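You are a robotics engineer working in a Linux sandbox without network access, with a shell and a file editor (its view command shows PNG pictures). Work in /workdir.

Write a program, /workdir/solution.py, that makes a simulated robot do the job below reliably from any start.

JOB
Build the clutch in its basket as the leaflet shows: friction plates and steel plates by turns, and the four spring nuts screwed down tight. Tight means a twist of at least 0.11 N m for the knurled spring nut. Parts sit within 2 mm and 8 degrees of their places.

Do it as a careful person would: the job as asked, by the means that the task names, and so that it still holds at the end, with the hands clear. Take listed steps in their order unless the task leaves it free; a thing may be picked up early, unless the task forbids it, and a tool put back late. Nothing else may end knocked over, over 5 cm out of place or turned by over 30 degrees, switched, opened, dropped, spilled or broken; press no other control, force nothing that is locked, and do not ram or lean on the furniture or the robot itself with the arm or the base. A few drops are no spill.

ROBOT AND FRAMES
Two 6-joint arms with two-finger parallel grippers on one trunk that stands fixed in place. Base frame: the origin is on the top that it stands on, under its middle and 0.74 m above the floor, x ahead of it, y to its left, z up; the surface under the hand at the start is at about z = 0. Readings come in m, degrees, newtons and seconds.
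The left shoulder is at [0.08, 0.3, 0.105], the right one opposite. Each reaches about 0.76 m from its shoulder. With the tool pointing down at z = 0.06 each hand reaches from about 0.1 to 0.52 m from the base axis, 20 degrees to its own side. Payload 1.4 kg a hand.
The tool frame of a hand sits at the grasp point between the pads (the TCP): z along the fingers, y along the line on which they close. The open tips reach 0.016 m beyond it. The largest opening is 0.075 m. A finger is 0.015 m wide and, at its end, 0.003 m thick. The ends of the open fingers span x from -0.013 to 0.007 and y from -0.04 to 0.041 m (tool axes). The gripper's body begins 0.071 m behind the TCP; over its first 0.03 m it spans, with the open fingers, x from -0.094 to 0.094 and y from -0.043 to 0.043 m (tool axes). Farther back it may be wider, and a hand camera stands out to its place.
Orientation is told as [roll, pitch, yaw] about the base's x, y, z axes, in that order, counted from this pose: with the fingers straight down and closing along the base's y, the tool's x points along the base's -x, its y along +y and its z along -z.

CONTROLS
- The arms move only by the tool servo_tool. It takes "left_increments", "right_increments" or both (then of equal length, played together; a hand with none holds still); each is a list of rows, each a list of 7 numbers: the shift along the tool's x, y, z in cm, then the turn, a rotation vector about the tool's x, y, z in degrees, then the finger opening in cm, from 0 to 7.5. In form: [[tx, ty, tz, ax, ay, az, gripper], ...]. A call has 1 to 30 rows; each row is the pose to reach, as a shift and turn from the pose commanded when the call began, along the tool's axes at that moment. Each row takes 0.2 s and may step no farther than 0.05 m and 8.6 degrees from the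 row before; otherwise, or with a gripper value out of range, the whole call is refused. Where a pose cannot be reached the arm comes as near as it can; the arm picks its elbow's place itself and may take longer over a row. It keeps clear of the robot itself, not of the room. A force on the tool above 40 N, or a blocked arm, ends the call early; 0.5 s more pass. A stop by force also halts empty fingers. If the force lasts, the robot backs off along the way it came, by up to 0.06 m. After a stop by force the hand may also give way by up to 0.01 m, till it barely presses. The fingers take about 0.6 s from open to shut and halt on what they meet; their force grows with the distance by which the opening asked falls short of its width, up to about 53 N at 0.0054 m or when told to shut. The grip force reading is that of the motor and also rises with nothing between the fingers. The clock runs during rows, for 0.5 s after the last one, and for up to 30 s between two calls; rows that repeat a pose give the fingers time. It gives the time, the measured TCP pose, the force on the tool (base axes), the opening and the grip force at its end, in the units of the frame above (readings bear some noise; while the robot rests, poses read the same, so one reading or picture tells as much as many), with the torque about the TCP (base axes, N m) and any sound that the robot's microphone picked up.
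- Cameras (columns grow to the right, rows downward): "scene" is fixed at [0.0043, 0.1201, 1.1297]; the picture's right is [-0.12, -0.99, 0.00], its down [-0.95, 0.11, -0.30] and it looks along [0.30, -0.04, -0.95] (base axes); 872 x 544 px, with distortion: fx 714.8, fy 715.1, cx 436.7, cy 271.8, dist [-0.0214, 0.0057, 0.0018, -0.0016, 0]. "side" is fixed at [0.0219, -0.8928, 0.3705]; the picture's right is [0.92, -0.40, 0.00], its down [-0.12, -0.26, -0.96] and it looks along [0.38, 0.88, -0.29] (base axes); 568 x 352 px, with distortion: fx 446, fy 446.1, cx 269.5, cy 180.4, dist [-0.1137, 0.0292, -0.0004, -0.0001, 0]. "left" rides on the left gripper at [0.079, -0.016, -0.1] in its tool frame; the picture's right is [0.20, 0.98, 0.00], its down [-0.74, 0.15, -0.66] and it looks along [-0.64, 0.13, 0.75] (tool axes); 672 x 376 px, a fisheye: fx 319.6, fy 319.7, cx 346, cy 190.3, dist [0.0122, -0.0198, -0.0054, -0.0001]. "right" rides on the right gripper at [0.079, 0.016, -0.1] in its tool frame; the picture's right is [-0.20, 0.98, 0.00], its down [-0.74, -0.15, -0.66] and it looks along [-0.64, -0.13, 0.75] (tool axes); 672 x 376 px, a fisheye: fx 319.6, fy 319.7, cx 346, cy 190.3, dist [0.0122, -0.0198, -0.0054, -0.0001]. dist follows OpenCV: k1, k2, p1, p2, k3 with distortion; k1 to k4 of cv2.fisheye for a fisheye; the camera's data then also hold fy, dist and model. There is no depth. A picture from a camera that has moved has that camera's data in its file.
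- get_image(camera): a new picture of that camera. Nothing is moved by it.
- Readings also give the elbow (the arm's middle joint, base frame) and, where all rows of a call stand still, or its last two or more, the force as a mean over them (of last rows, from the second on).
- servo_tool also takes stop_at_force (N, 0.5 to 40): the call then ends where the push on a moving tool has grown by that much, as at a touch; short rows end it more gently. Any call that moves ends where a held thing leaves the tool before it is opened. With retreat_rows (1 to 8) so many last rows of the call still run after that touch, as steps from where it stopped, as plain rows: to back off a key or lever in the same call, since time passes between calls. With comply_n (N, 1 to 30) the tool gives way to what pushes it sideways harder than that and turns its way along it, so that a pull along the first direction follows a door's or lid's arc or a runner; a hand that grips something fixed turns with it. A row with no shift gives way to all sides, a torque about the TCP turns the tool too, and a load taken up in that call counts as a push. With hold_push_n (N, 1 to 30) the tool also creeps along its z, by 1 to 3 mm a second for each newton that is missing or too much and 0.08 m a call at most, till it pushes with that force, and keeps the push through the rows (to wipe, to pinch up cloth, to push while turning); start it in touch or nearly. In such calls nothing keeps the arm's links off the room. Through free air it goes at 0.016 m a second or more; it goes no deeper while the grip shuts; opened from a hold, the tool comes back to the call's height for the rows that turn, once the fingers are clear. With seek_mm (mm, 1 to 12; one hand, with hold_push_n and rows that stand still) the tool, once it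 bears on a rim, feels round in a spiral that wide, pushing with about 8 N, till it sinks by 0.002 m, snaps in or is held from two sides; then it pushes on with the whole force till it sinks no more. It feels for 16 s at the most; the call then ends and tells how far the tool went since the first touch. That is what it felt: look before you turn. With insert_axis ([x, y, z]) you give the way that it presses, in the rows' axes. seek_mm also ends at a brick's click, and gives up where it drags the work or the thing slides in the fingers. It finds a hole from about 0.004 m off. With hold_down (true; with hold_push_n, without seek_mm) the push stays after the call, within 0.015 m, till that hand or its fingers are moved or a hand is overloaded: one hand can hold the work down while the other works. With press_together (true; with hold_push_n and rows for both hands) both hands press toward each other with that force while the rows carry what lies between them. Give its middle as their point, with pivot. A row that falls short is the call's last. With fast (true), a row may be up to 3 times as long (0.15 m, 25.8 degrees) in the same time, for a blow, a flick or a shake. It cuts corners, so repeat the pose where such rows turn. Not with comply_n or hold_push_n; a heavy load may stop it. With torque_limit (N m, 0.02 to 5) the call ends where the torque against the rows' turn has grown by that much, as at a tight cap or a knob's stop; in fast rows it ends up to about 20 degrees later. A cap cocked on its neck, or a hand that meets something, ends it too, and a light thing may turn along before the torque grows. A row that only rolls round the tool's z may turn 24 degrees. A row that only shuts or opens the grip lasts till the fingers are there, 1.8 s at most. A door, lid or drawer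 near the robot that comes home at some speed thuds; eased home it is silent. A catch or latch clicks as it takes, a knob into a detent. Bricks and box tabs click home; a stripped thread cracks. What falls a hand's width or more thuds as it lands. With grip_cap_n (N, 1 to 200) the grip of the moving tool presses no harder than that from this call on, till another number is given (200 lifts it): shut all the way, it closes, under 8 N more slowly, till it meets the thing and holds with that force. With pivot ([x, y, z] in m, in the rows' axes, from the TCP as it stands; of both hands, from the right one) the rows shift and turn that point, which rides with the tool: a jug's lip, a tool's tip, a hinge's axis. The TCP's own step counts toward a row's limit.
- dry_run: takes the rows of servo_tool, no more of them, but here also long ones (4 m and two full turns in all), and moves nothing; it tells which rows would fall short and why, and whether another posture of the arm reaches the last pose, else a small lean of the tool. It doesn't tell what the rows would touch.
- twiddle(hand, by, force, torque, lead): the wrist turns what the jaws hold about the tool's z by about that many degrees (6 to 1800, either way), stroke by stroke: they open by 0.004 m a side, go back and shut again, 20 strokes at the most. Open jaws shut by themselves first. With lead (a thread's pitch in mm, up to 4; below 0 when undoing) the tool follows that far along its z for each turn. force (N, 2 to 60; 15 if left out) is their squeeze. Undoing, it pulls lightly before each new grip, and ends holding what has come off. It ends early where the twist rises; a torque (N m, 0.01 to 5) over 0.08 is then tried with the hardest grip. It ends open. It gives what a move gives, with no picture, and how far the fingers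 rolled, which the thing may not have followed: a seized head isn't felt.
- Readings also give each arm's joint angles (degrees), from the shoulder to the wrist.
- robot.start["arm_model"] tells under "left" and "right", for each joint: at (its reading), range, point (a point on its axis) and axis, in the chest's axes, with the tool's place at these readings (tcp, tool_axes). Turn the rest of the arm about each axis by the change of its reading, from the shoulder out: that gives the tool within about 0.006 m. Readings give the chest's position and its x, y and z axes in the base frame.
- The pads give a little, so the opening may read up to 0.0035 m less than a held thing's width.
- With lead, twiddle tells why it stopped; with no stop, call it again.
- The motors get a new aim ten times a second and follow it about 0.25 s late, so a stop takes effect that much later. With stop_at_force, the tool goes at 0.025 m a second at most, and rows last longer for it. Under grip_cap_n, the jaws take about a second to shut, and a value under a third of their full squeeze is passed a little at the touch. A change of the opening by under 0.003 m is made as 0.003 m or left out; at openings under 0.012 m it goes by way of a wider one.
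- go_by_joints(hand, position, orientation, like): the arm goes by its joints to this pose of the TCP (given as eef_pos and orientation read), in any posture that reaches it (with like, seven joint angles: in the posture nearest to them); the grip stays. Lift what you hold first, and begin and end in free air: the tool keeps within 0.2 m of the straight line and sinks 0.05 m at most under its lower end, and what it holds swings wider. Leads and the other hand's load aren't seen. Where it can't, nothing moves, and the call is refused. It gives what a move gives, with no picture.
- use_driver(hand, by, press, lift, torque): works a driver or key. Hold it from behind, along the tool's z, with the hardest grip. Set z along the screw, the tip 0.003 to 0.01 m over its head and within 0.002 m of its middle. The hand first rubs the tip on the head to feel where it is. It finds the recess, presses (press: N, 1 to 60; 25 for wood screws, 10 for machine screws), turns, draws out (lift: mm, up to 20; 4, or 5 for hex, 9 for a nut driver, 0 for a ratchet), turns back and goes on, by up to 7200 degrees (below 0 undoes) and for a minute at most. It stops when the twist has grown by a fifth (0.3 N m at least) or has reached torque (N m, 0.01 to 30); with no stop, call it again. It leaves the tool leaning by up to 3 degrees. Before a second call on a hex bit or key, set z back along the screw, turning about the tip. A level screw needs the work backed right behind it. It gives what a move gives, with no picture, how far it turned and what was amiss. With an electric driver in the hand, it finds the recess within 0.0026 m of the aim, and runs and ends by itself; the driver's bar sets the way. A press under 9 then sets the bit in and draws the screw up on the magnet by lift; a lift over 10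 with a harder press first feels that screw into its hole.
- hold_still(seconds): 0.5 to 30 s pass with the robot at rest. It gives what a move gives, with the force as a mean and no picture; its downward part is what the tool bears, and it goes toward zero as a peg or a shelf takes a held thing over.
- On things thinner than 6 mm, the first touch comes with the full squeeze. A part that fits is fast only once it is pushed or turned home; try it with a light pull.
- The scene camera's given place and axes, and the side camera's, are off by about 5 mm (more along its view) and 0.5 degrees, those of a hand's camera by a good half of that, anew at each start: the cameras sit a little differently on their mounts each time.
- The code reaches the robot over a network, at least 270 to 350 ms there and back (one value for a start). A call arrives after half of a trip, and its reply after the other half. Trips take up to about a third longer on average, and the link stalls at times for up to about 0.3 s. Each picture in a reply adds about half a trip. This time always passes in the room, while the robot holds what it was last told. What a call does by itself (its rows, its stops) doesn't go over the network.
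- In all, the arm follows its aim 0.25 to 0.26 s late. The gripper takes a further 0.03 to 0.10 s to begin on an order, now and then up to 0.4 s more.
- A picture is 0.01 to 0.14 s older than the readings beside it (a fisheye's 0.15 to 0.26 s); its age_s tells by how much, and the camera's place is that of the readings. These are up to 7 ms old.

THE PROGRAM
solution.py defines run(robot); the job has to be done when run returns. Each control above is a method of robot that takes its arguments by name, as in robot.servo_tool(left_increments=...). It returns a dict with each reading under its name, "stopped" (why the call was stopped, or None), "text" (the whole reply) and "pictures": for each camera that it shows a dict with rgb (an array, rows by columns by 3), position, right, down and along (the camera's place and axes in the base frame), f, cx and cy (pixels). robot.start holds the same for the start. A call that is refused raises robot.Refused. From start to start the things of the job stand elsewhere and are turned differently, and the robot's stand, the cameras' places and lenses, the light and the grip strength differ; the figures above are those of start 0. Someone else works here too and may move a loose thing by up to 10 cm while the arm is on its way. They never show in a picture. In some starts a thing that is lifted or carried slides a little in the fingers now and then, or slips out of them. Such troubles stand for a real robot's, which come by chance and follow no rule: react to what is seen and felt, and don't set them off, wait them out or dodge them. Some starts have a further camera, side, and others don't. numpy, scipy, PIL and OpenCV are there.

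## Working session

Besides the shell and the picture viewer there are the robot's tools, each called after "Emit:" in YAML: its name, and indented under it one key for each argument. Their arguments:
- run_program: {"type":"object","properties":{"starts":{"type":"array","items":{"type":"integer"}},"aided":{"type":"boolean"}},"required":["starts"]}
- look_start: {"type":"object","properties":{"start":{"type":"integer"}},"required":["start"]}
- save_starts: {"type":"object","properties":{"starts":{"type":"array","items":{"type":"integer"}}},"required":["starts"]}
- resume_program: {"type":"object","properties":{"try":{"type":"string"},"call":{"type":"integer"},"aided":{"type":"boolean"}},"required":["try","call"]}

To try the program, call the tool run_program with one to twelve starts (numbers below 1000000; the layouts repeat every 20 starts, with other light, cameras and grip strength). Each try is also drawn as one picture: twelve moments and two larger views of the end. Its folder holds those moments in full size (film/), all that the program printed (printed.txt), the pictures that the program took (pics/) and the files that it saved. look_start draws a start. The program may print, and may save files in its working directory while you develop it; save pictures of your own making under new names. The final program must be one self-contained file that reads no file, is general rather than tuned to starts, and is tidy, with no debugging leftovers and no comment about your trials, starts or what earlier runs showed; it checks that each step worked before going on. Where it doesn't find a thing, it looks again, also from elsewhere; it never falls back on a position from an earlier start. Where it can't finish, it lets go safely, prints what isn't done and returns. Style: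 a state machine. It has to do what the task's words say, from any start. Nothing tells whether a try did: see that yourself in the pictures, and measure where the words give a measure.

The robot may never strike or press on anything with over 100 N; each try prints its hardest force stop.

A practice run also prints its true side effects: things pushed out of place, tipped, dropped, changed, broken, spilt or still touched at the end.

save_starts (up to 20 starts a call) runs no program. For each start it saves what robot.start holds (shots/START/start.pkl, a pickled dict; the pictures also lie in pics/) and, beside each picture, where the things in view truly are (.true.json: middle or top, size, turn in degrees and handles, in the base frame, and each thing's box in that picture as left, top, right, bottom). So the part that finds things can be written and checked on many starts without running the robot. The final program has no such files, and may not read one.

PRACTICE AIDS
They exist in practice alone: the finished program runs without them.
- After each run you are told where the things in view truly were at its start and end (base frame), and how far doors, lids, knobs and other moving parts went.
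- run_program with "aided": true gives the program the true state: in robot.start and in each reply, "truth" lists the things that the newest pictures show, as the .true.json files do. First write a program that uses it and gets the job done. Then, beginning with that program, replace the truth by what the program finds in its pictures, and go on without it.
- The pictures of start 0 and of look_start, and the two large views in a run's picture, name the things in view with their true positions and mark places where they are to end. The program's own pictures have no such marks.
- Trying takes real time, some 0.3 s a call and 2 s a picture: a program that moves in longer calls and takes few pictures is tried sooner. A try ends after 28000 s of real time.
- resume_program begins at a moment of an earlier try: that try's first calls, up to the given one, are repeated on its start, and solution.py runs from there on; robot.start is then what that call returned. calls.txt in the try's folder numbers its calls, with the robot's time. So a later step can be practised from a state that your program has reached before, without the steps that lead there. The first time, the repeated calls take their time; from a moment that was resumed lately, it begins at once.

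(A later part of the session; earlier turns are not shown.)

View /workdir/tmp/a.png

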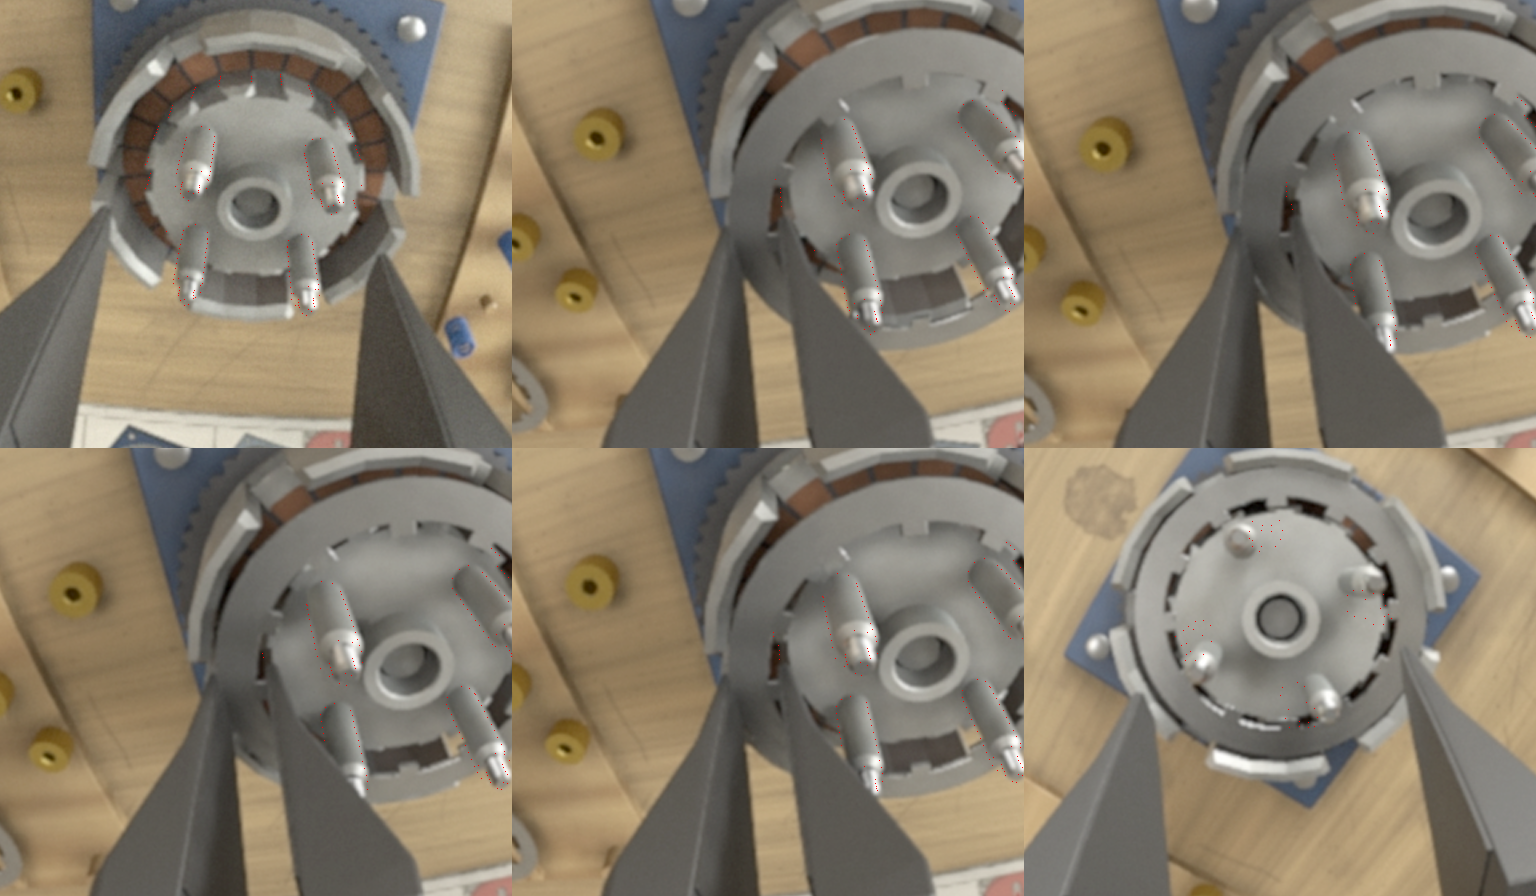

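```bash
cd /workdir; wc -l src/*.py; cat src/a_geom.py src/b_shape.py
```

```text
   88 src/a_geom.py
  275 src/b_shape.py
  180 src/c_view.py
   59 src/d_hand.py
   66 src/d_kin.py
  121 src/e_arm.py
   27 src/f_calib.py
   86 src/g_world.py
  127 src/h_scene.py
  124 src/i_close.py
   88 src/i_learn.py
  151 src/j_plan.py
   89 src/k_clutch.py
  157 src/k_hand.py
  405 src/l_job.py
 2043 total
import cv2
import numpy as np
from scipy.spatial.transform import Rotation as Rot

DEG = np.pi / 180
X, Y, Z = np.eye(3)
DOWN = np.diag([-1.0, 1.0, -1.0])  # the tool's axes with the fingers straight down


class Trouble(Exception):
    """A step did not go as it should."""


# ---------------------------------------------------------------- geometry
# Lengths are in mm, angles in radians, poses are 4 x 4 matrices or stacks of them.

def frame(R=np.eye(3), p=(0, 0, 0)):
    R, p = np.asarray(R, float), np.asarray(p, float)
    T = np.zeros(np.broadcast_shapes(R.shape[:-2], p.shape[:-1]) + (4, 4))
    T[..., :3, :3], T[..., :3, 3], T[..., 3, 3] = R, p, 1
    return T


def rotation(vector):
    vector = np.asarray(vector, float)
    return Rot.from_rotvec(vector.reshape(-1, 3)).as_matrix().reshape(vector.shape + (3,))


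def about(axis, angle):
    return rotation(np.asarray(angle, float)[..., None] * axis)


def level(x=0.0, y=0.0, z=0.0, yaw=0.0):
    return frame(about(Z, yaw), np.stack(np.broadcast_arrays(x, y, z), -1))


def inv(T):
    R = np.swapaxes(T[..., :3, :3], -1, -2)
    return frame(R, -(R @ T[..., :3, 3:])[..., 0])


def carry(T, points):
    return points @ np.swapaxes(T[..., :3, :3], -1, -2) + T[..., None, :3, 3]


def from_twist(d):
    return frame(rotation(d[..., 3:]), d[..., :3])


def to_twist(T):
    turn = Rot.from_matrix(T[..., :3, :3].reshape(-1, 3, 3)).as_rotvec()
    return np.concatenate([T[..., :3, 3], turn.reshape(T.shape[:-2] + (3,))], -1)


def shifted(T, by):
    return frame(p=by) @ T


def between(A, B, share):
    """Poses on the straight way from A to B."""
    return A @ from_twist(np.asarray(share, float)[..., None] * to_twist(inv(A) @ B))


def norm(v):
    return np.linalg.norm(v, axis=-1)


def unit(v):
    return v / (norm(v)[..., None] + 1e-12)


def wrap(angle, period=2 * np.pi):
    return (angle + period / 2) % period - period / 2


def yaw_of(T):
    return np.arctan2(T[..., 1, 0] - T[..., 0, 1], T[..., 0, 0] + T[..., 1, 1])


def tilt_of(T):
    return np.arccos(np.clip(T[..., 2, 2], -1, 1))


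def tipped(axis):
    """The shortest rotation that takes z to this axis."""
    normal = np.cross(Z, axis)
    normal = np.where(norm(normal)[..., None] < 1e-9, X, unit(normal))
    return rotation(normal * np.arccos(np.clip(unit(axis)[..., 2:], -1, 1)))
from a_geom import *


# ---------------------------------------------------------------- shapes

class Shape:
    """A thing's edges, to look for in pictures, and its solids, which hide and obstruct."""

    def __init__(self):
        self.points, self.tangents = np.zeros((0, 3)), np.zeros((0, 3))
        self.walls, self.blocks = [], []
        self.tubes = np.zeros((0, 9))

    def add(self, points, tangents):
        self.points = np.vstack([self.points, points])
        self.tangents = np.vstack([self.tangents, unit(np.broadcast_to(tangents, points.shape))])

    def line(self, a, b, count, turn=0.0):
        a, b = np.array([a, b], float) @ about(Z, turn * DEG).T
        self.add(a + (b - a) * (np.arange(count)[:, None] + 0.5) / count, b - a)

    def ring(self, radius, z, count, centre=(0, 0), span=(0, 360)):
        R = about(Z, (span[0] + (span[1] - span[0]) * (np.arange(count) + 0.5) / count) * DEG)
        self.add(R[..., 0] * radius + [*centre, z], R[..., 1])

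    def wall(self, radius, low, high, count, centre=(0, 0)):
        """The outline of an upright cylinder, which depends on the viewpoint."""
        self.walls.append((radius, low, high, count, np.array(centre, float)))

    def tube(self, inner, outer, low, high, centre=(0, 0), teeth=(0, 0, 0)):
        """teeth: their number, the angle of the first and their half width (below 0 for gaps)."""
        self.tubes = np.vstack([self.tubes, [*centre, inner, outer, low, high, teeth[0], teeth[1] * DEG, teeth[2]]])

    def block(self, middle, half):
        self.blocks.append((np.array(middle, float), np.array(half, float)))

    def join(self, other, at):
        """Takes over another shape's solids, and those of its edges that show a turn about z."""
        points = other.points + at
        telling = np.abs((other.tangents * unit(np.cross(Z, points))).sum(1)) < 0.9
        self.add(points[telling], other.tangents[telling])
        self.walls += [(radius, low + at[2], high + at[2], count, centre + at[:2])
                       for radius, low, high, count, centre in other.walls if norm(centre + at[:2]) > 1]
        self.tubes = np.vstack([self.tubes, other.tubes + [*at[:2], 0, 0, at[2], at[2], 0, 0, 0]])

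    def edges(self, eye):
        points, tangents = [self.points], [self.tangents]
        for radius, low, high, count, centre in self.walls:
            way = eye[:2] - centre
            if norm(way) > radius * 1.2:
                for sign in (1, -1):
                    angle = np.arctan2(way[1], way[0]) + sign * np.arccos(radius / norm(way))
                    foot = np.r_[centre + radius * np.array([np.cos(angle), np.sin(angle)]), low]
                    points.append(foot + Z * (high - low) * (np.arange(count)[:, None] + 0.5) / count)
                    tangents.append(np.tile(Z, (count, 1)))
        return np.vstack(points), np.vstack(tangents)

    @staticmethod
    def off_teeth(tube, x, y):
        count, first, half = tube[6:9]
        aside = np.hypot(x, y) * np.abs(np.sin(wrap(np.arctan2(y, x) - first, 2 * np.pi / count)))
        return np.sign(half) * aside - half

    def hides(self, points, eye, skin=0.3):
        hidden = np.zeros(len(points), bool)
        way = eye - points
        flat = (way[:, :2] ** 2).sum(1) + 1e-9
        for tube in self.tubes:
            start = points[:, :2] - tube[:2]
            nearest = -(start * way[:, :2]).sum(1) / flat
            miss = ((start + nearest[:, None] * way[:, :2]) ** 2).sum(1)
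            inner, outer = (np.sqrt(np.maximum(r ** 2 - miss, 0) / flat)
                            for r in (tube[2] + skin * (tube[2] > 0), tube[3] - skin))
            ends = np.sort((tube[4:6, None] + [[skin], [-skin]] - points[:, 2]) / (way[:, 2] + 1e-9), 0)
            low = np.maximum(np.maximum(ends[0], 0), nearest - outer)
            high = np.minimum(np.minimum(ends[1], 1), nearest + outer)
            for enter, leave in ((low, np.minimum(high, nearest - inner)), (np.maximum(low, nearest + inner), high)):
                hit = leave > enter
                if tube[6] and hit.any():
                    at = start[hit] + np.linspace(enter[hit], leave[hit], 4)[..., None] * way[hit, :2]
                    hit[hit] = (self.off_teeth(tube, at[..., 0], at[..., 1]) < -skin).any(0)
                hidden |= hit
        return hidden

    def distance(self, points):
        """How far points lie outside the solids; below 0 inside."""
        def join(*gaps):
            return np.sqrt(sum(np.maximum(gap, 0) ** 2 for gap in gaps)) + np.minimum(np.maximum.reduce(gaps), 0)

        least = np.full(points.shape[:-1], np.inf)
        for tube in self.tubes:
            x, y = points[..., 0] - tube[0], points[..., 1] - tube[1]
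            radius = np.hypot(x, y)
            gaps = [np.maximum(radius - tube[3], tube[2] - radius) if tube[2] else radius - tube[3],
                    np.maximum(points[..., 2] - tube[5], tube[4] - points[..., 2])]
            if tube[6]:
                gaps.append(self.off_teeth(tube, x, y))
            least = np.minimum(least, join(*gaps))
        for middle, half in self.blocks:
            least = np.minimum(least, join(*np.moveaxis(np.abs(points - middle) - half, -1, 0)))
        return least


def around(radius, first, count):
    return about(Z, (first + np.arange(count) * 360 / count) * DEG)[:, :2, 0] * radius


POSTS = around(29.05, 45, 4)


def basket_shape():
    s = Shape()
    for turn in range(0, 360, 90):
        s.line((75, -75, 8.5), (75, 75, 8.5), 24, turn)
    for bolt in around(84.85, 45, 4):
        s.ring(5.95, 12.9, 10, bolt)
        s.tube(0, 6, 0, 13, bolt)
    s.ring(61.05, 27.1, 60)
    for turn in range(0, 360, 60):
        for radius, z, gap in ((61.1, 70, 9.1), (58, 70, 9.1), (54.95, 66.9, 7.4), (54.95, 32, 7.4)):
            end, slot = np.arcsin(np.array([gap, 7.4]) / radius) / DEG
            angles = np.array([end, 20 + slot / 3, 40 - slot / 3, 60 - end])
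            corners = about(Z, angles * DEG)[..., 0] * radius + Z * z
            for a, b in zip(corners, corners[1:]):
                s.line(a, b, 4, turn)
        for y in (-7.4, 7.4):
            for x in (60.65, 54.45):
                s.line((x, y, 34), (x, y, 65), 8, turn)
    s.wall(8.5, 32, 66, 10)
    s.ring(6.5, 69, 16)
    s.ring(8.5, 32, 16)
    s.block((0, 0, 5), (75, 75, 5))
    s.tube(0, 61.05, 0, 32)
    s.tube(0, 68, 14, 24)
    s.tube(55.2, 60.8, 0, 66.9, teeth=(6, 0, -7.6))
    s.tube(58, 60.8, 66, 70, teeth=(6, 0, -9.1))
    s.tube(0, 8.5, 0, 66)
    s.tube(0, 6.5, 65, 69)
    return s


def hub_shape():
    s = Shape()
    s.ring(53, 4.4, 80)
    for turn in range(15, 360, 30):
        for y in (-5.7, 5.7):
            s.line((40.95, y, 5.4), (40.95, y, 20), 5, turn)
        s.line((40.95, -5.7, 4.4), (40.95, 5.7, 4.4), 3, turn)
        s.ring(37.65, 25.4, 3, span=(turn + 9, turn + 21))
    s.ring(13, 36.2, 30)
    s.ring(8.7, 36.2, 24)
    s.ring(13, 25.4, 24)
    s.wall(13, 25.4, 36.2, 3)
    for post in POSTS:
        s.wall(4.94, 25.4, 55, 10, post)
        s.ring(4.94, 56.5, 10, post)
        s.ring(4.94, 25.4, 10, post)
        s.wall(2.55, 56.5, 62, 4, post)
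        s.ring(1.55, 64, 6, post)
        s.tube(0, 4.94, 25, 56.5, post)
        s.tube(0, 2.55, 56, 63, post)
    s.tube(0, 53, 0, 4.4)
    s.tube(0, 37.65, 0, 25.4)
    s.tube(37, 40.95, 0, 21, teeth=(12, 15, 5.7))
    s.tube(8.7, 13, 25, 36.2)
    return s


def friction_shape():
    s = Shape()
    for turn in range(0, 360, 60):
        s.ring(53.3, 3, 14, span=(turn + 8, turn + 52))
        s.line((60, -6.5, 3), (60, 6.5, 3), 4, turn)
        for y in (-6.5, 6.5):
            s.line((52.3, y, 3), (60, y, 3), 3, turn)
    s.ring(42.3, 3, 80)
    s.tube(42.3, 53.3, 0, 3)
    s.tube(53, 60, 0, 3, teeth=(6, 0, 6.5))
    return s


def steel_shape():
    s = Shape()
    s.ring(53, 2, 100)
    for turn in range(0, 360, 30):
        s.ring(41.9, 2, 5, span=(turn + 7, turn + 23))
        s.line((38.35, -3.35, 2), (38.35, 3.35, 2), 3, turn)
        for y in (-3.35, 3.35):
            s.line((41.4, y, 2), (38.85, y, 2), 2, turn)
    s.tube(41.9, 53, 0, 2)
    s.tube(38.35, 42, 0, 2, teeth=(12, 0, 3.35))
    return s


def pressure_shape():
    s = Shape()
    s.ring(53, 7.9, 100)
    s.ring(53, 0, 100)
    s.ring(17.6, 24, 30)
    s.ring(14.3, 24, 30)
    s.ring(17.6, 7.9, 30)
    s.ring(14.3, 18, 24)
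    s.wall(17.6, 7.9, 24, 5)
    for post in POSTS:
        s.ring(5.5, 7.9, 14, post)
    s.tube(0, 53, 0, 7.9)
    s.tube(14.3, 17.6, 7, 24)
    s.tube(0, 17.6, 7, 18)
    return s


def bush_shape(inner, outer, half, marks=(), rounded=0.0, sunk=0.0):
    """A round part with a bore, the same way up or down; its origin is its middle."""
    s = Shape()
    for side in (1, -1):
        s.ring(outer - 0.2 * rounded, side * (half - rounded), 36)
        s.ring(inner, side * (half - rounded - sunk), 12 + int(inner * 1.5))
        for radius in marks:
            s.ring(radius, side * half, 12 + int(radius * 1.5))
    s.wall(outer - 0.2 * rounded, rounded - half, half - rounded, int(half))
    s.tube(inner - 0.3 + sunk, outer, -half + 0.8 * rounded, half - 0.8 * rounded)
    return s


def pin_shape():
    s = Shape()
    s.ring(7.3, 11.1, 28)
    s.ring(7.3, 0, 28)
    s.ring(3.4, -13, 14)
    s.wall(7.3, 0, 11.1, 8)
    s.wall(3.4, -13, 0, 8)
    s.tube(0, 7.4, 0, 11.2)
    s.tube(0, 3.4, -13, 1)
    return s


PITCH = 144.0  # between the plates on a tray
TRAY_TOP, RAIL_TOP = 9.0, 17.0


def tray_shape(side):
    """The origin lies amid the four pairs of rails; side is 1 for the left tray and -1 for the right."""
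    s = Shape()
    corners = np.array([[139, 139, TRAY_TOP], [139, -195, TRAY_TOP], [-139, -195, TRAY_TOP], [-139, 139, TRAY_TOP]])
    for a, b in zip(corners * [1, side, 1], np.roll(corners, 1, 0) * [1, side, 1]):
        s.line(a, b, 40)
    s.block((0, -28 * side, 0), (139, 167, TRAY_TOP))
    return s


def fittings_shape(side):
    """The rails on a tray, with the pegs for the springs or the socket for the pin."""
    s = Shape()
    for x in (-PITCH / 2, PITCH / 2):
        for y in np.add.outer([-PITCH / 2, PITCH / 2], [-29, 29]).flat:
            s.block((x, y, 0), (57, 4, RAIL_TOP))
            for edge in (y - 4, y + 4):
                s.line((x - 57, edge, RAIL_TOP), (x + 57, edge, RAIL_TOP), 10)
    for x, y, radius, top in [(-115 + 46 * k, -168, 4.5, 23) for k in range(4)] if side > 0 else [(121, 172, 8, 30)]:
        s.tube(0, radius, 0, top, (x, y))
        s.ring(radius, top, 12, (x, y))
    return s


LEAFLET_LEAN = 30 * DEG


def leaflet_shape():
    """The card's face, with z up along it from the middle of its foot, and what stands behind it."""
    s = Shape()
    s.line((0, -210, 0), (0, 210, 0), 80)
    for y in (-210, 210):
        s.line((0, y, 0), (0, y, 297), 40)
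    s.block((90, 0, 148.5), (90, 210, 148.5))
    return s
```

```bash
cd /workdir; cat src/c_view.py src/d_hand.py src/d_kin.py src/e_arm.py
```

```text
from b_shape import *


# ---------------------------------------------------------------- fitting shapes to pictures

WOOD = np.array([0.17, 0.32])  # its usual log ratios of red to green and of green to blue


def camera_frame(picture):
    axes = np.array([picture["right"], picture["down"], picture["along"]]).T
    return frame(Rot.from_matrix(axes).as_matrix(), np.array(picture["position"]) * 1000)


class View:
    """A picture with its lens, the camera's pose and the pixels that may be used."""

    def __init__(self, picture):
        self.rgb = picture["rgb"]
        self.size = np.array(self.rgb.shape[1::-1])
        self.focal = np.array([picture["f"], picture.get("fy", picture["f"])])
        self.centre = np.array([picture["cx"], picture["cy"]])
        self.dist = np.array(picture.get("dist", [0.0] * 5), float)
        self.fisheye = picture.get("model") == "fisheye"
        self.pose = camera_frame(picture)
        self.tone = cv2.GaussianBlur(np.sqrt(self.rgb.astype(np.float32) + 10) * 22, (0, 0), 0.6)
        self.free = np.ones(self.rgb.shape[:2], np.uint8)
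        self.directions = self.colours = None

    def lens(self, points):
        """Pixels of points that are given in the camera's frame."""
        d, flat = self.dist, points[..., :2]
        if self.fisheye:
            radius = norm(flat) + 1e-9
            angle = np.arctan2(radius, points[..., 2])
            square = np.minimum(angle ** 2, 2)
            flat = flat * (angle * np.polyval([d[3], d[2], d[1], d[0], 1], square) / radius)[..., None]
        else:
            flat = flat / np.maximum(points[..., 2:], 1)
            square = np.minimum((flat ** 2).sum(-1, keepdims=True), 1)
            flat = flat * (np.polyval([d[4], d[1], d[0], 1], square) + 2 * flat @ d[[3, 2], None]) + square * d[[3, 2]]
        return flat * self.focal + self.centre

    def pixels(self, points):
        return self.lens((points - self.pose[:3, 3]) @ self.pose[:3, :3])

    def rays(self, pixels):
        pixels = np.reshape(pixels, (-1, 1, 2)).astype(float)
        K = np.r_[np.c_[np.diag(self.focal), self.centre], [Z]]
        flat = (cv2.fisheye.undistortPoints if self.fisheye else cv2.undistortPoints)(pixels, K, self.dist)
        return unit(np.c_[flat.reshape(-1, 2), np.ones(len(pixels))]) @ self.pose[:3, :3].T

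    def ground(self, pixels, z):
        """Where the rays through these pixels meet the height z."""
        rays = self.rays(pixels)
        return self.pose[:3, 3] + rays * (z - self.pose[2, 3]) / np.minimum(rays[:, 2:], -1e-3)

    def usable(self, pixels):
        column, row = np.moveaxis(np.clip(pixels.round().astype(int), 0, self.size - 1), -1, 0)
        return (self.free[row, column] > 0) & ((pixels > 4) & (pixels < self.size - 5)).all(-1)

    def cover(self, pixels, grow=7):
        hull = cv2.convexHull(pixels.round().astype(np.int32))
        cv2.fillConvexPoly(self.free, hull, 0)
        cv2.polylines(self.free, [hull], True, 0, grow)

    def colour(self, name):
        """How much each pixel looks like this colour, 0 to 1; hues count from that of the wood."""
        def ramp(value, low, high):
            return np.clip((value - low) / (high - low), 0, 1)

        if self.colours is None:
            logs = np.log(cv2.GaussianBlur(self.rgb.astype(np.float32), (0, 0), 0.7) + 6)
            hue = logs[..., :2] - logs[..., 1:]
            wood = (self.free > 0) & (norm(hue - WOOD) < 0.2)
            hue -= np.median(hue[wood], 0) if wood.sum() > 5000 else np.float32(WOOD)
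            wood = (norm(hue) < 0.11).astype(np.float32)[..., None]
            hue -= cv2.blur(hue * wood, (61, 61)) / (cv2.blur(wood, (61, 61))[..., None] + 0.05)
            red, yellow = hue[..., 0], hue[..., 1]
            self.colours = {"grey": ramp(-red - yellow, 0.1, 0.3), "blue": ramp(-red - yellow, 0.6, 0.9),
                            "brass": ramp(yellow - red / 2, 0.12, 0.34) * ramp(red, 0.35, 0.25),
                            "brown": ramp(red - yellow / 3, 0.05, 0.15) * ramp(red, 0.6, 0.4),
                            "red": ramp(red, 0.4, 0.7) * ramp(yellow, 0.25, 0.1)}
        return self.colours[name] * self.free

    def outline(self, shape, T, others=()):
        """The shape's edge points that this picture shows, with their tangents."""
        eye = carry(inv(T), self.pose[None, :3, 3])[0]
        points, tangents = shape.edges(eye)
        world = carry(T, points)
        keep = self.usable(self.pixels(world)) & (norm(np.cross(tangents, unit(eye - points))) > 0.3)
        keep[keep] = ~shape.hides(points[keep], eye)
        for other, place in others:
            local = carry(inv(place), np.vstack([self.pose[:3, 3], world[keep]]))
            keep[keep] = ~other.hides(local[1:], local[0])
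        return points[keep], tangents[keep]

    def normals(self, T, points, tangents):
        """Pixels of edge points, the edge's normal there, and its shift per twist of the shape."""
        near = self.pixels(carry(T, points + 0.01 * np.r_[[0 * X], np.eye(3)][:, None]))
        slope = np.moveaxis(near[1:] - near[0], 0, 1) / 0.01
        normals = unit((tangents[:, None] @ slope)[:, 0, ::-1] * [-1, 1])
        shift = (slope @ normals[..., None])[..., 0]
        return near[0], normals, np.c_[shift, np.cross(points, shift)]

    def nearest_edges(self, pixels, normals, reach):
        """The distance along each normal to the best edge within reach, and its strength."""
        steps = np.arange(-np.ceil(reach) - 2, np.ceil(reach) + 2.1, 0.5)
        profile = 0
        for aside in (-1, 0, 1):
            at = (pixels + aside * normals[:, ::-1] * [1, -1])[:, None] + normals[:, None] * steps[:, None]
            profile = profile + cv2.remap(self.tone, at.astype(np.float32), None, cv2.INTER_CUBIC,
                                          borderMode=cv2.BORDER_REPLICATE) / 3
        slope = norm(profile[:, 2:] - profile[:, :-2])
        before, here, after = slope[:, :-2], slope[:, 1:-1], slope[:, 2:]
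        offset = steps[2:-2] + 0.25 * (before - after) / np.minimum(before - 2 * here + after, -1e-6)
        peak = (here >= before) & (here > after) & (np.abs(offset) <= reach)
        offset, strength = offset * peak, here ** 2 / (here ** 2 + 100) * peak
        best = np.arange(len(pixels)), (strength * np.exp(-(offset / reach) ** 2)).argmax(1)
        return offset[best], strength[best]

    def agreement(self, pixels, normals):
        """How well the picture has edges with these normals at these pixels, on average."""
        if self.directions is None:
            smooth = cv2.GaussianBlur(self.tone, (0, 0), 0.8)
            gx, gy = cv2.Sobel(smooth, cv2.CV_32F, 1, 0) / 8, cv2.Sobel(smooth, cv2.CV_32F, 0, 1) / 8
            xx, xy, yy = (gx * gx).sum(2), (gx * gy).sum(2), (gy * gy).sum(2)
            maps = np.array([cv2.GaussianBlur(((xx * c * c + 2 * xy * c * s + yy * s * s) / (xx + yy + 25)) ** 2, (0, 0), 1.2)
                             for c, s in around(1, 0, 16)[:8].astype(np.float32)])
            self.directions = (maps - maps.mean(0)) * self.free
        bins = np.round(np.arctan2(normals[:, 1], normals[:, 0]) / (np.pi / 8)).astype(int) % 8
        column, row = np.moveaxis(np.clip(pixels.round().astype(int), 0, self.size - 1), -1, 0)
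        return self.directions[bins, row, column].mean(-1)

    def likeness(self, shape, T, others=()):
        """How well the picture's edges agree with a shape at this pose."""
        points, tangents = self.outline(shape, T, others)
        return self.agreement(*self.normals(T, points, tangents)[:2]) if len(points) >= 8 else 0.0


class Fit:
    def __init__(self, pose, score=0.0, information=None, count=0):
        self.pose, self.score, self.information, self.count = pose, score, information, count


def fit(shape, T, views, spread, reaches=(6, 4, 3, 2, 2, 1.5, 1.5), others=()):
    """Draws a shape onto the edges of the pictures; spread: how far it may stray, as a twist."""
    start, prior = T, np.diag(np.asarray(spread, float) ** -2)
    for step, reach in enumerate(reaches):
        if step % 3 == 0:
            seen = [(view, *view.outline(shape, T, others)) for view in views]
            seen = [item for item in seen if len(item[1]) >= 8]
        if not seen:
            return Fit(T)
        found = []
        for view, points, tangents in seen:
            pixels, normals, slope = view.normals(T, points, tangents)
            found.append((slope, *view.nearest_edges(pixels, normals, reach)))
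        slope, offset, strength = map(np.concatenate, zip(*found))
        strayed, change = to_twist(inv(start) @ T), np.zeros(6)
        for _ in range(4):
            weighed = slope.T * strength / (1 + ((offset - slope @ change) / (0.3 * reach)) ** 2)
            change = np.linalg.solve(weighed @ slope + prior, weighed @ offset - prior @ strayed)
        T = T @ from_twist(change)
    score = np.mean(strength * np.exp(-(offset - slope @ change) ** 2 / 0.8))
    return Fit(T, score, weighed @ slope, len(offset))


def scan(shape, guesses, view, radius, step, others=(), keep=3):
    """Slides each guessed pose about on the level, and gives the best matches."""
    ticks = np.arange(-radius, radius + 0.01, step)
    shifts = np.stack(np.meshgrid(ticks, ticks, 0), -1).reshape(-1, 3)
    ranked = []
    for T in guesses:
        points, tangents = view.outline(shape, T, others)
        if len(points) >= 8:
            thin = max(1, len(points) // 120)
            normals = view.normals(T, points[::thin], tangents[::thin])[1]
            scores = view.agreement(view.pixels(carry(T, points[::thin]) + shifts[:, None]), normals)
            ranked.append((scores.max(), shifted(T, shifts[scores.argmax()])))
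    return [T for _, T in sorted(ranked, key=lambda item: -item[0])[:keep]]
from c_view import *


# ---------------------------------------------------------------- the gripper, in the tool's frame

TIP = 15.5
FINGER = np.array([  # z, x of the far edge, thickness; the edge beside the camera is straight
    [TIP, -5.9, 2.5], [14.0, -7.3, 3.0], [-1.85, -22.5, 5.8], [-5.85, -26.3, 6.5], [-11.3, -30.6, 7.5],
    [-27.85, -43.7, 14.4], [-45.85, -60.0, 21.9], [-54.0, -70.0, 27.0], [-71.0, -90.0, 22.0]])
FINGER_BACK = 5.7


def finger_slice(z, width, side):
    """The corners of a finger's cross-section: inner back, outer back, outer far, inner far."""
    far, thick = (np.interp(-z, -FINGER[:, 0], FINGER[:, k]) for k in (1, 2))
    inner, outer = side * (width / 2 - 0.1 + (16 - z) * 0.041), side * (width / 2 + thick)
    return np.array([[FINGER_BACK, inner, z], [FINGER_BACK, outer, z], [far, outer, z], [far, inner, z]])


def finger_outline(width, eye_y):
    s = Shape()
    for side in (1, -1):
        slices = [finger_slice(z, width, side) for z in FINGER[:7, 0]]
        for a, b in zip(slices, slices[1:]):
            s.line(a[1], b[1], 2 + int(a[0, 2] - b[0, 2]) // 3)
        s.line(slices[0][0] + side * 0.5 * Y, slices[0][1] - side * Y, 4)
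        if width / 2 - side * eye_y > 7:
            for a, b in ((slices[0][0], slices[0][3]), (slices[0][3], slices[3][3]), (slices[3][3], slices[5][3])):
                s.line(a, b, 8)
        elif width / 2 - side * eye_y < -3:
            s.line(slices[0][0], slices[5][0], 12)
    return s


def cover_hand(view, eye, width):
    """Takes the gripper and the lens's dark corners out of a hand camera's picture."""
    view.free[:] = 0
    cv2.circle(view.free, view.centre.astype(int), int(1.02 * view.focal[0]), 1, -1)
    for side in (1, -1):
        corners = [view.lens(carry(inv(eye), finger_slice(z, width, side))) for z in FINGER[:, 0]]
        for a, b in zip(corners, corners[1:]):
            view.cover(np.vstack([a, b]), 6)
    body = np.array([[x, y, z] for x in (-94, -40, 0) for y in np.linspace(-50, 50, 5) for z in (-63, -100)])
    view.cover(view.lens(carry(inv(eye), body)))


def hand_points(width):
    """Points on the fingers, and on the gripper's body, camera and wrist."""
    fingers = []
    for side in (1, -1):
        for z in (TIP, 11, 5, -2, -10, -19, -30, -45, -60):
            a, b, c, d = finger_slice(z, width, side)
            share = np.linspace(0, 1, 3 if z > 0 else 5)[:, None]
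            thin = side * (width / 2 + min(abs(c[1]) - width / 2, 8))
            fingers += [b + ([c[0], thin, z] - b) * share, a + (d - a) * share[[0, 1, -1]]]
    body = [[x, y, -68] for x in (-94, -70, -45, -20, 5) for y in (-45, -22, 0, 22, 45)]
    body += [[x, y, z] for x, z in ((-94, -130), (-80, -200), (-44, -240), (5, -200)) for y in (-40, 0, 40)]
    body += [[x, y, z] for x, z in ((66, -90), (96, -86), (108, -115)) for y in (-36, 0, 36)]
    return np.vstack(fingers), np.array(body, float)
from a_geom import *


# ---------------------------------------------------------------- kinematics

class Chain:
    """One arm's joints: turn of the base, three pitches, the wrist's swing and its roll."""

    def __init__(self, model, chest):
        used = [0, 1, 3, 4, 5, 6]
        points = (np.array(model["point"])[used] + chest) * 1000
        axes = unit(np.array(model["axis"])[used])
        tool = frame(Rot.from_matrix(np.array(model["tool_axes"]).T).as_matrix(),
                     (np.array(model["tcp"]) + chest) * 1000)
        wrist = points[5] + axes[5] * ((points[4] - points[5]) @ axes[5])
        self.base = np.r_[points[0, :2], points[1, 2]]
        self.shoulder = norm(points[1] - self.base)
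        self.links = norm(np.diff([*points[1:4], wrist], axis=0))
        self.hand = (tool[:3, 3] - wrist) @ tool[:3, :3]
        q = self.joints(tool)
        sign = np.sign((self.pose(q, axes=True)[2] * axes).sum(1))
        spans = (np.array(model["range"]) - np.array(model["at"])[:, None])[used] * DEG
        self.low, self.high = np.sort(q[:, None] + sign[:, None] * spans).T

    def pose(self, q, axes=False):
        """The tool's pose; with axes, also a point on each joint's axis and its direction."""
        turn = about(Z, q[..., 0])
        pitch = np.cumsum(q[..., 1:4], -1)
        links = self.links[:, None] * np.stack([np.cos(pitch), 0 * pitch, -np.sin(pitch)], -1)
        plane = np.concatenate([0 * links[..., :1, :], np.cumsum(links, -2)], -2) + self.shoulder * X
        points = plane @ np.swapaxes(turn, -1, -2) + self.base
        fore = turn @ about(Y, pitch[..., 2] - np.pi / 2)
        R = fore @ about(X, q[..., 4]) @ about(Z, q[..., 5]) @ DOWN
        T = frame(R, points[..., 3, :] + R @ self.hand)
        if not axes:
            return T
        points = points[..., [0, 0, 1, 2, 3, 3], :]
        points[..., 0, :] = self.base
        side = turn[..., 1]
        return T, points, np.stack([turn[..., 2], side, side, side, fore[..., 0], -R[..., 2]], -2)

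    def joints(self, T):
        """Joint angles for a pose, elbow up; out of reach, the arm comes out straight."""
        wrist = T[..., :3, 3] - T[..., :3, :3] @ self.hand - self.base
        turn = np.arctan2(wrist[..., 1], wrist[..., 0])
        M = about(Z, -turn) @ T[..., :3, :3] @ DOWN
        pitch = np.arctan2(M[..., 0, 2], M[..., 2, 2]) + np.pi / 2
        upper, lower, last = self.links
        out = norm(wrist[..., :2]) - self.shoulder - last * np.cos(pitch)
        drop = -wrist[..., 2] - last * np.sin(pitch)
        elbow = np.arccos(np.clip((out ** 2 + drop ** 2 - upper ** 2 - lower ** 2) / (2 * upper * lower), -1, 1))
        lift = np.arctan2(drop, out) - np.arctan2(lower * np.sin(elbow), upper + lower * np.cos(elbow))
        return np.stack([turn, lift, elbow, pitch - lift - elbow, -np.arcsin(np.clip(M[..., 1, 2], -1, 1)),
                         np.arctan2(M[..., 1, 0], M[..., 1, 1])], -1)

    def weight(self, q):
        """The rough torque that the arm's own weight puts on each joint, N m."""
        T, points, axes = self.pose(q, axes=True)
        ends = np.concatenate([points[..., 1:5, :], T[..., None, :3, 3]], -2)
        middles = (ends[..., 1:, :] + ends[..., :-1, :]) / 2
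        borne = np.triu(np.ones((4, 4)))[[0, 0, 1, 2, 3, 3]] * [1.5, 1.0, 0.5, 0.9]
        moment = borne @ middles - borne.sum(1)[:, None] * points
        return (np.cross(moment, -9.8e-3 * Z) * axes).sum(-1)

    def margin(self, q):
        return np.minimum(q - self.low, self.high - q).min(-1)
from c_view import *
from d_kin import *


# ---------------------------------------------------------------- moving an arm

STICK = np.array([0.2, 0.52, 0.33, 0.2, 0.33, 0.26]) * DEG  # lag of a moving joint, from friction
ROW_SHIFT, ROW_TURN = 32.0, 7.0 * DEG
OPEN = 75.0


class Arm:
    """Takes true poses, and makes up for the errors of the readings and for the joints' friction.

    errors: shift and turn of the base (6), zero offsets (6) and give under weight (6) of the
    joints, shift of the fingers (3), shift and turn of the camera on its mount (6).
    """

    def __init__(self, robot, side):
        self.robot, self.side = robot, side
        self.sign = 1 if side == "left" else -1
        self.chain = Chain(robot.start["arm_model"][side], np.array(robot.start["chest position"]))
        self.errors = np.zeros(27)
        self.sag = np.zeros(6)
        self.grip = OPEN
        self.read(robot.start)
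        self.mount = inv(self.chain.pose(self.q)) @ camera_frame(robot.start["pictures"][side])
        self.command, self.wanted, self.sure = None, self.q, False

    def read(self, reply):
        turn = Rot.from_euler("xyz", reply[self.side + "_orientation"], degrees=True).as_matrix()
        self.q = self.chain.joints(frame(turn @ DOWN, np.array(reply[self.side + "_eef_pos"]) * 1000))
        self.width = reply[self.side + "_gripper_width"] * 1000
        self.reply = reply

    def footing(self, errors):
        return frame(p=self.chain.base) @ from_twist(errors[..., :6]) @ frame(p=-self.chain.base)

    def pose(self, q=None, errors=None):
        q = self.q if q is None else q
        errors = self.errors if errors is None else errors
        true = q + errors[..., 6:12] + errors[..., 12:18] * self.chain.weight(q)
        return self.footing(errors) @ self.chain.pose(true) @ frame(p=errors[..., 18:21])

    def eye(self, errors=None):
        """The camera's pose in the tool's frame."""
        return self.mount @ from_twist((self.errors if errors is None else errors)[..., 21:])

    def joints(self, T):
        true = self.chain.joints(inv(self.footing(self.errors)) @ T @ frame(p=-self.errors[18:21])) - self.errors[6:12]
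        return true - self.errors[12:18] * self.chain.weight(true)

    def eased(self, T):
        """Leans the tool outward about its grasp point as far as the wrist needs."""
        for _ in range(5):
            q = self.joints(T)
            excess = np.maximum(q[..., 3] - self.chain.high[3] + 4 * DEG, 0)
            T = frame(rotation(-excess[..., None] * about(Z, q[..., 0])[..., 1]) @ T[..., :3, :3], T[..., :3, 3])
        return T

    def strain(self, T):
        """What it costs to come near the joints' ends with a pose; infinite beyond them."""
        q = self.joints(T)
        margin = np.minimum(self.chain.margin(q), q[..., 2] - 8 * DEG) / DEG
        return np.where(margin > 2.5, np.maximum(8 - margin, 0) ** 2 / 60, np.inf)

    def rejoin(self):
        """Gives the arm a known command again; only in free air."""
        goal = self.eased(self.chain.pose(self.q))
        angles = Rot.from_matrix(goal[:3, :3] @ DOWN).as_euler("xyz", degrees=True)
        self.read(self.robot.go_by_joints(hand=self.side, position=(goal[:3, 3] / 1000).tolist(),
                                          orientation=angles.tolist()))
        self.command, self.wanted, self.sure = goal, self.chain.joints(goal), True

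    def play(self, commands, **options):
        """Sends poses as rows; tells whether they all ran."""
        for first in range(0, len(commands), 30):
            part = commands[first:first + 30]
            steps = to_twist(inv(self.command) @ part)
            rows = np.c_[steps[:, :3] / 10, steps[:, 3:] / DEG, np.full(len(part), self.grip / 10)]
            self.read(self.robot.servo_tool(**{self.side + "_increments": rows.tolist()}, **options))
            self.command = part[-1]
            lag = to_twist(inv(part[-1]) @ self.chain.pose(self.q))
            if self.reply["stopped"] or norm(lag[:3]) > 28 or norm(lag[3:]) > 6 * DEG:
                self.command, self.wanted = self.chain.pose(self.q), self.q
                self.sure = False
                return False
        return True

    def follow(self, path, free=True, pace=1.0, rest=2, **options):
        """Moves through true poses; in free air the lag that is left teaches the joints' sag."""
        before = self.q
        wanted = np.vstack([before, self.joints(np.reshape(path, (-1, 4, 4)))])
        poses = self.chain.pose(wanted)
        legs = to_twist(inv(poses[:-1]) @ poses[1:])
        length = np.r_[0, np.cumsum(np.maximum(norm(legs[:, :3]) / ROW_SHIFT, norm(legs[:, 3:]) / ROW_TURN) + 1e-6)]
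        count = int(np.ceil(length[-1] / pace))
        marks = np.r_[0, 0.3, np.arange(1, count + 1), count + 0.5, count + 0.8] / (count + 0.8) * length[-1]
        wanted = np.stack([np.interp(marks, length, column) for column in wanted.T], 1)
        lead, leads = np.zeros(6), []
        for step in np.diff(wanted, axis=0):
            lead = np.clip(lead + step / (0.12 * DEG), -1, 1)
            leads.append(lead)
        commands = np.clip(wanted[1:] + self.sag + STICK * leads, self.chain.low + 0.3 * DEG, self.chain.high - 0.3 * DEG)
        commands = np.vstack([commands] + [commands[-1]] * rest)
        if not self.play(self.chain.pose(commands), **options):
            return False
        self.wanted = wanted[-1]
        if free and rest:
            lag = commands[-1] - self.q
            moved = np.abs(self.q - before) > 0.15 * DEG
            self.sag = np.where(moved, self.sag + 0.6 * (lag - STICK * lead - self.sag),
                                np.clip(self.sag, lag - STICK, lag + STICK)).clip(-2.5 * DEG, 2.5 * DEG)
        return True

    def line(self, goal, **options):
        return self.follow(between(self.pose(), goal, np.linspace(0.2, 1, 5)), **options)

    def set_grip(self, opening, rows=4, **options):
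        self.grip = float(np.clip(opening, 0, OPEN))
        return self.play(np.array([self.command] * rows), **options)
```

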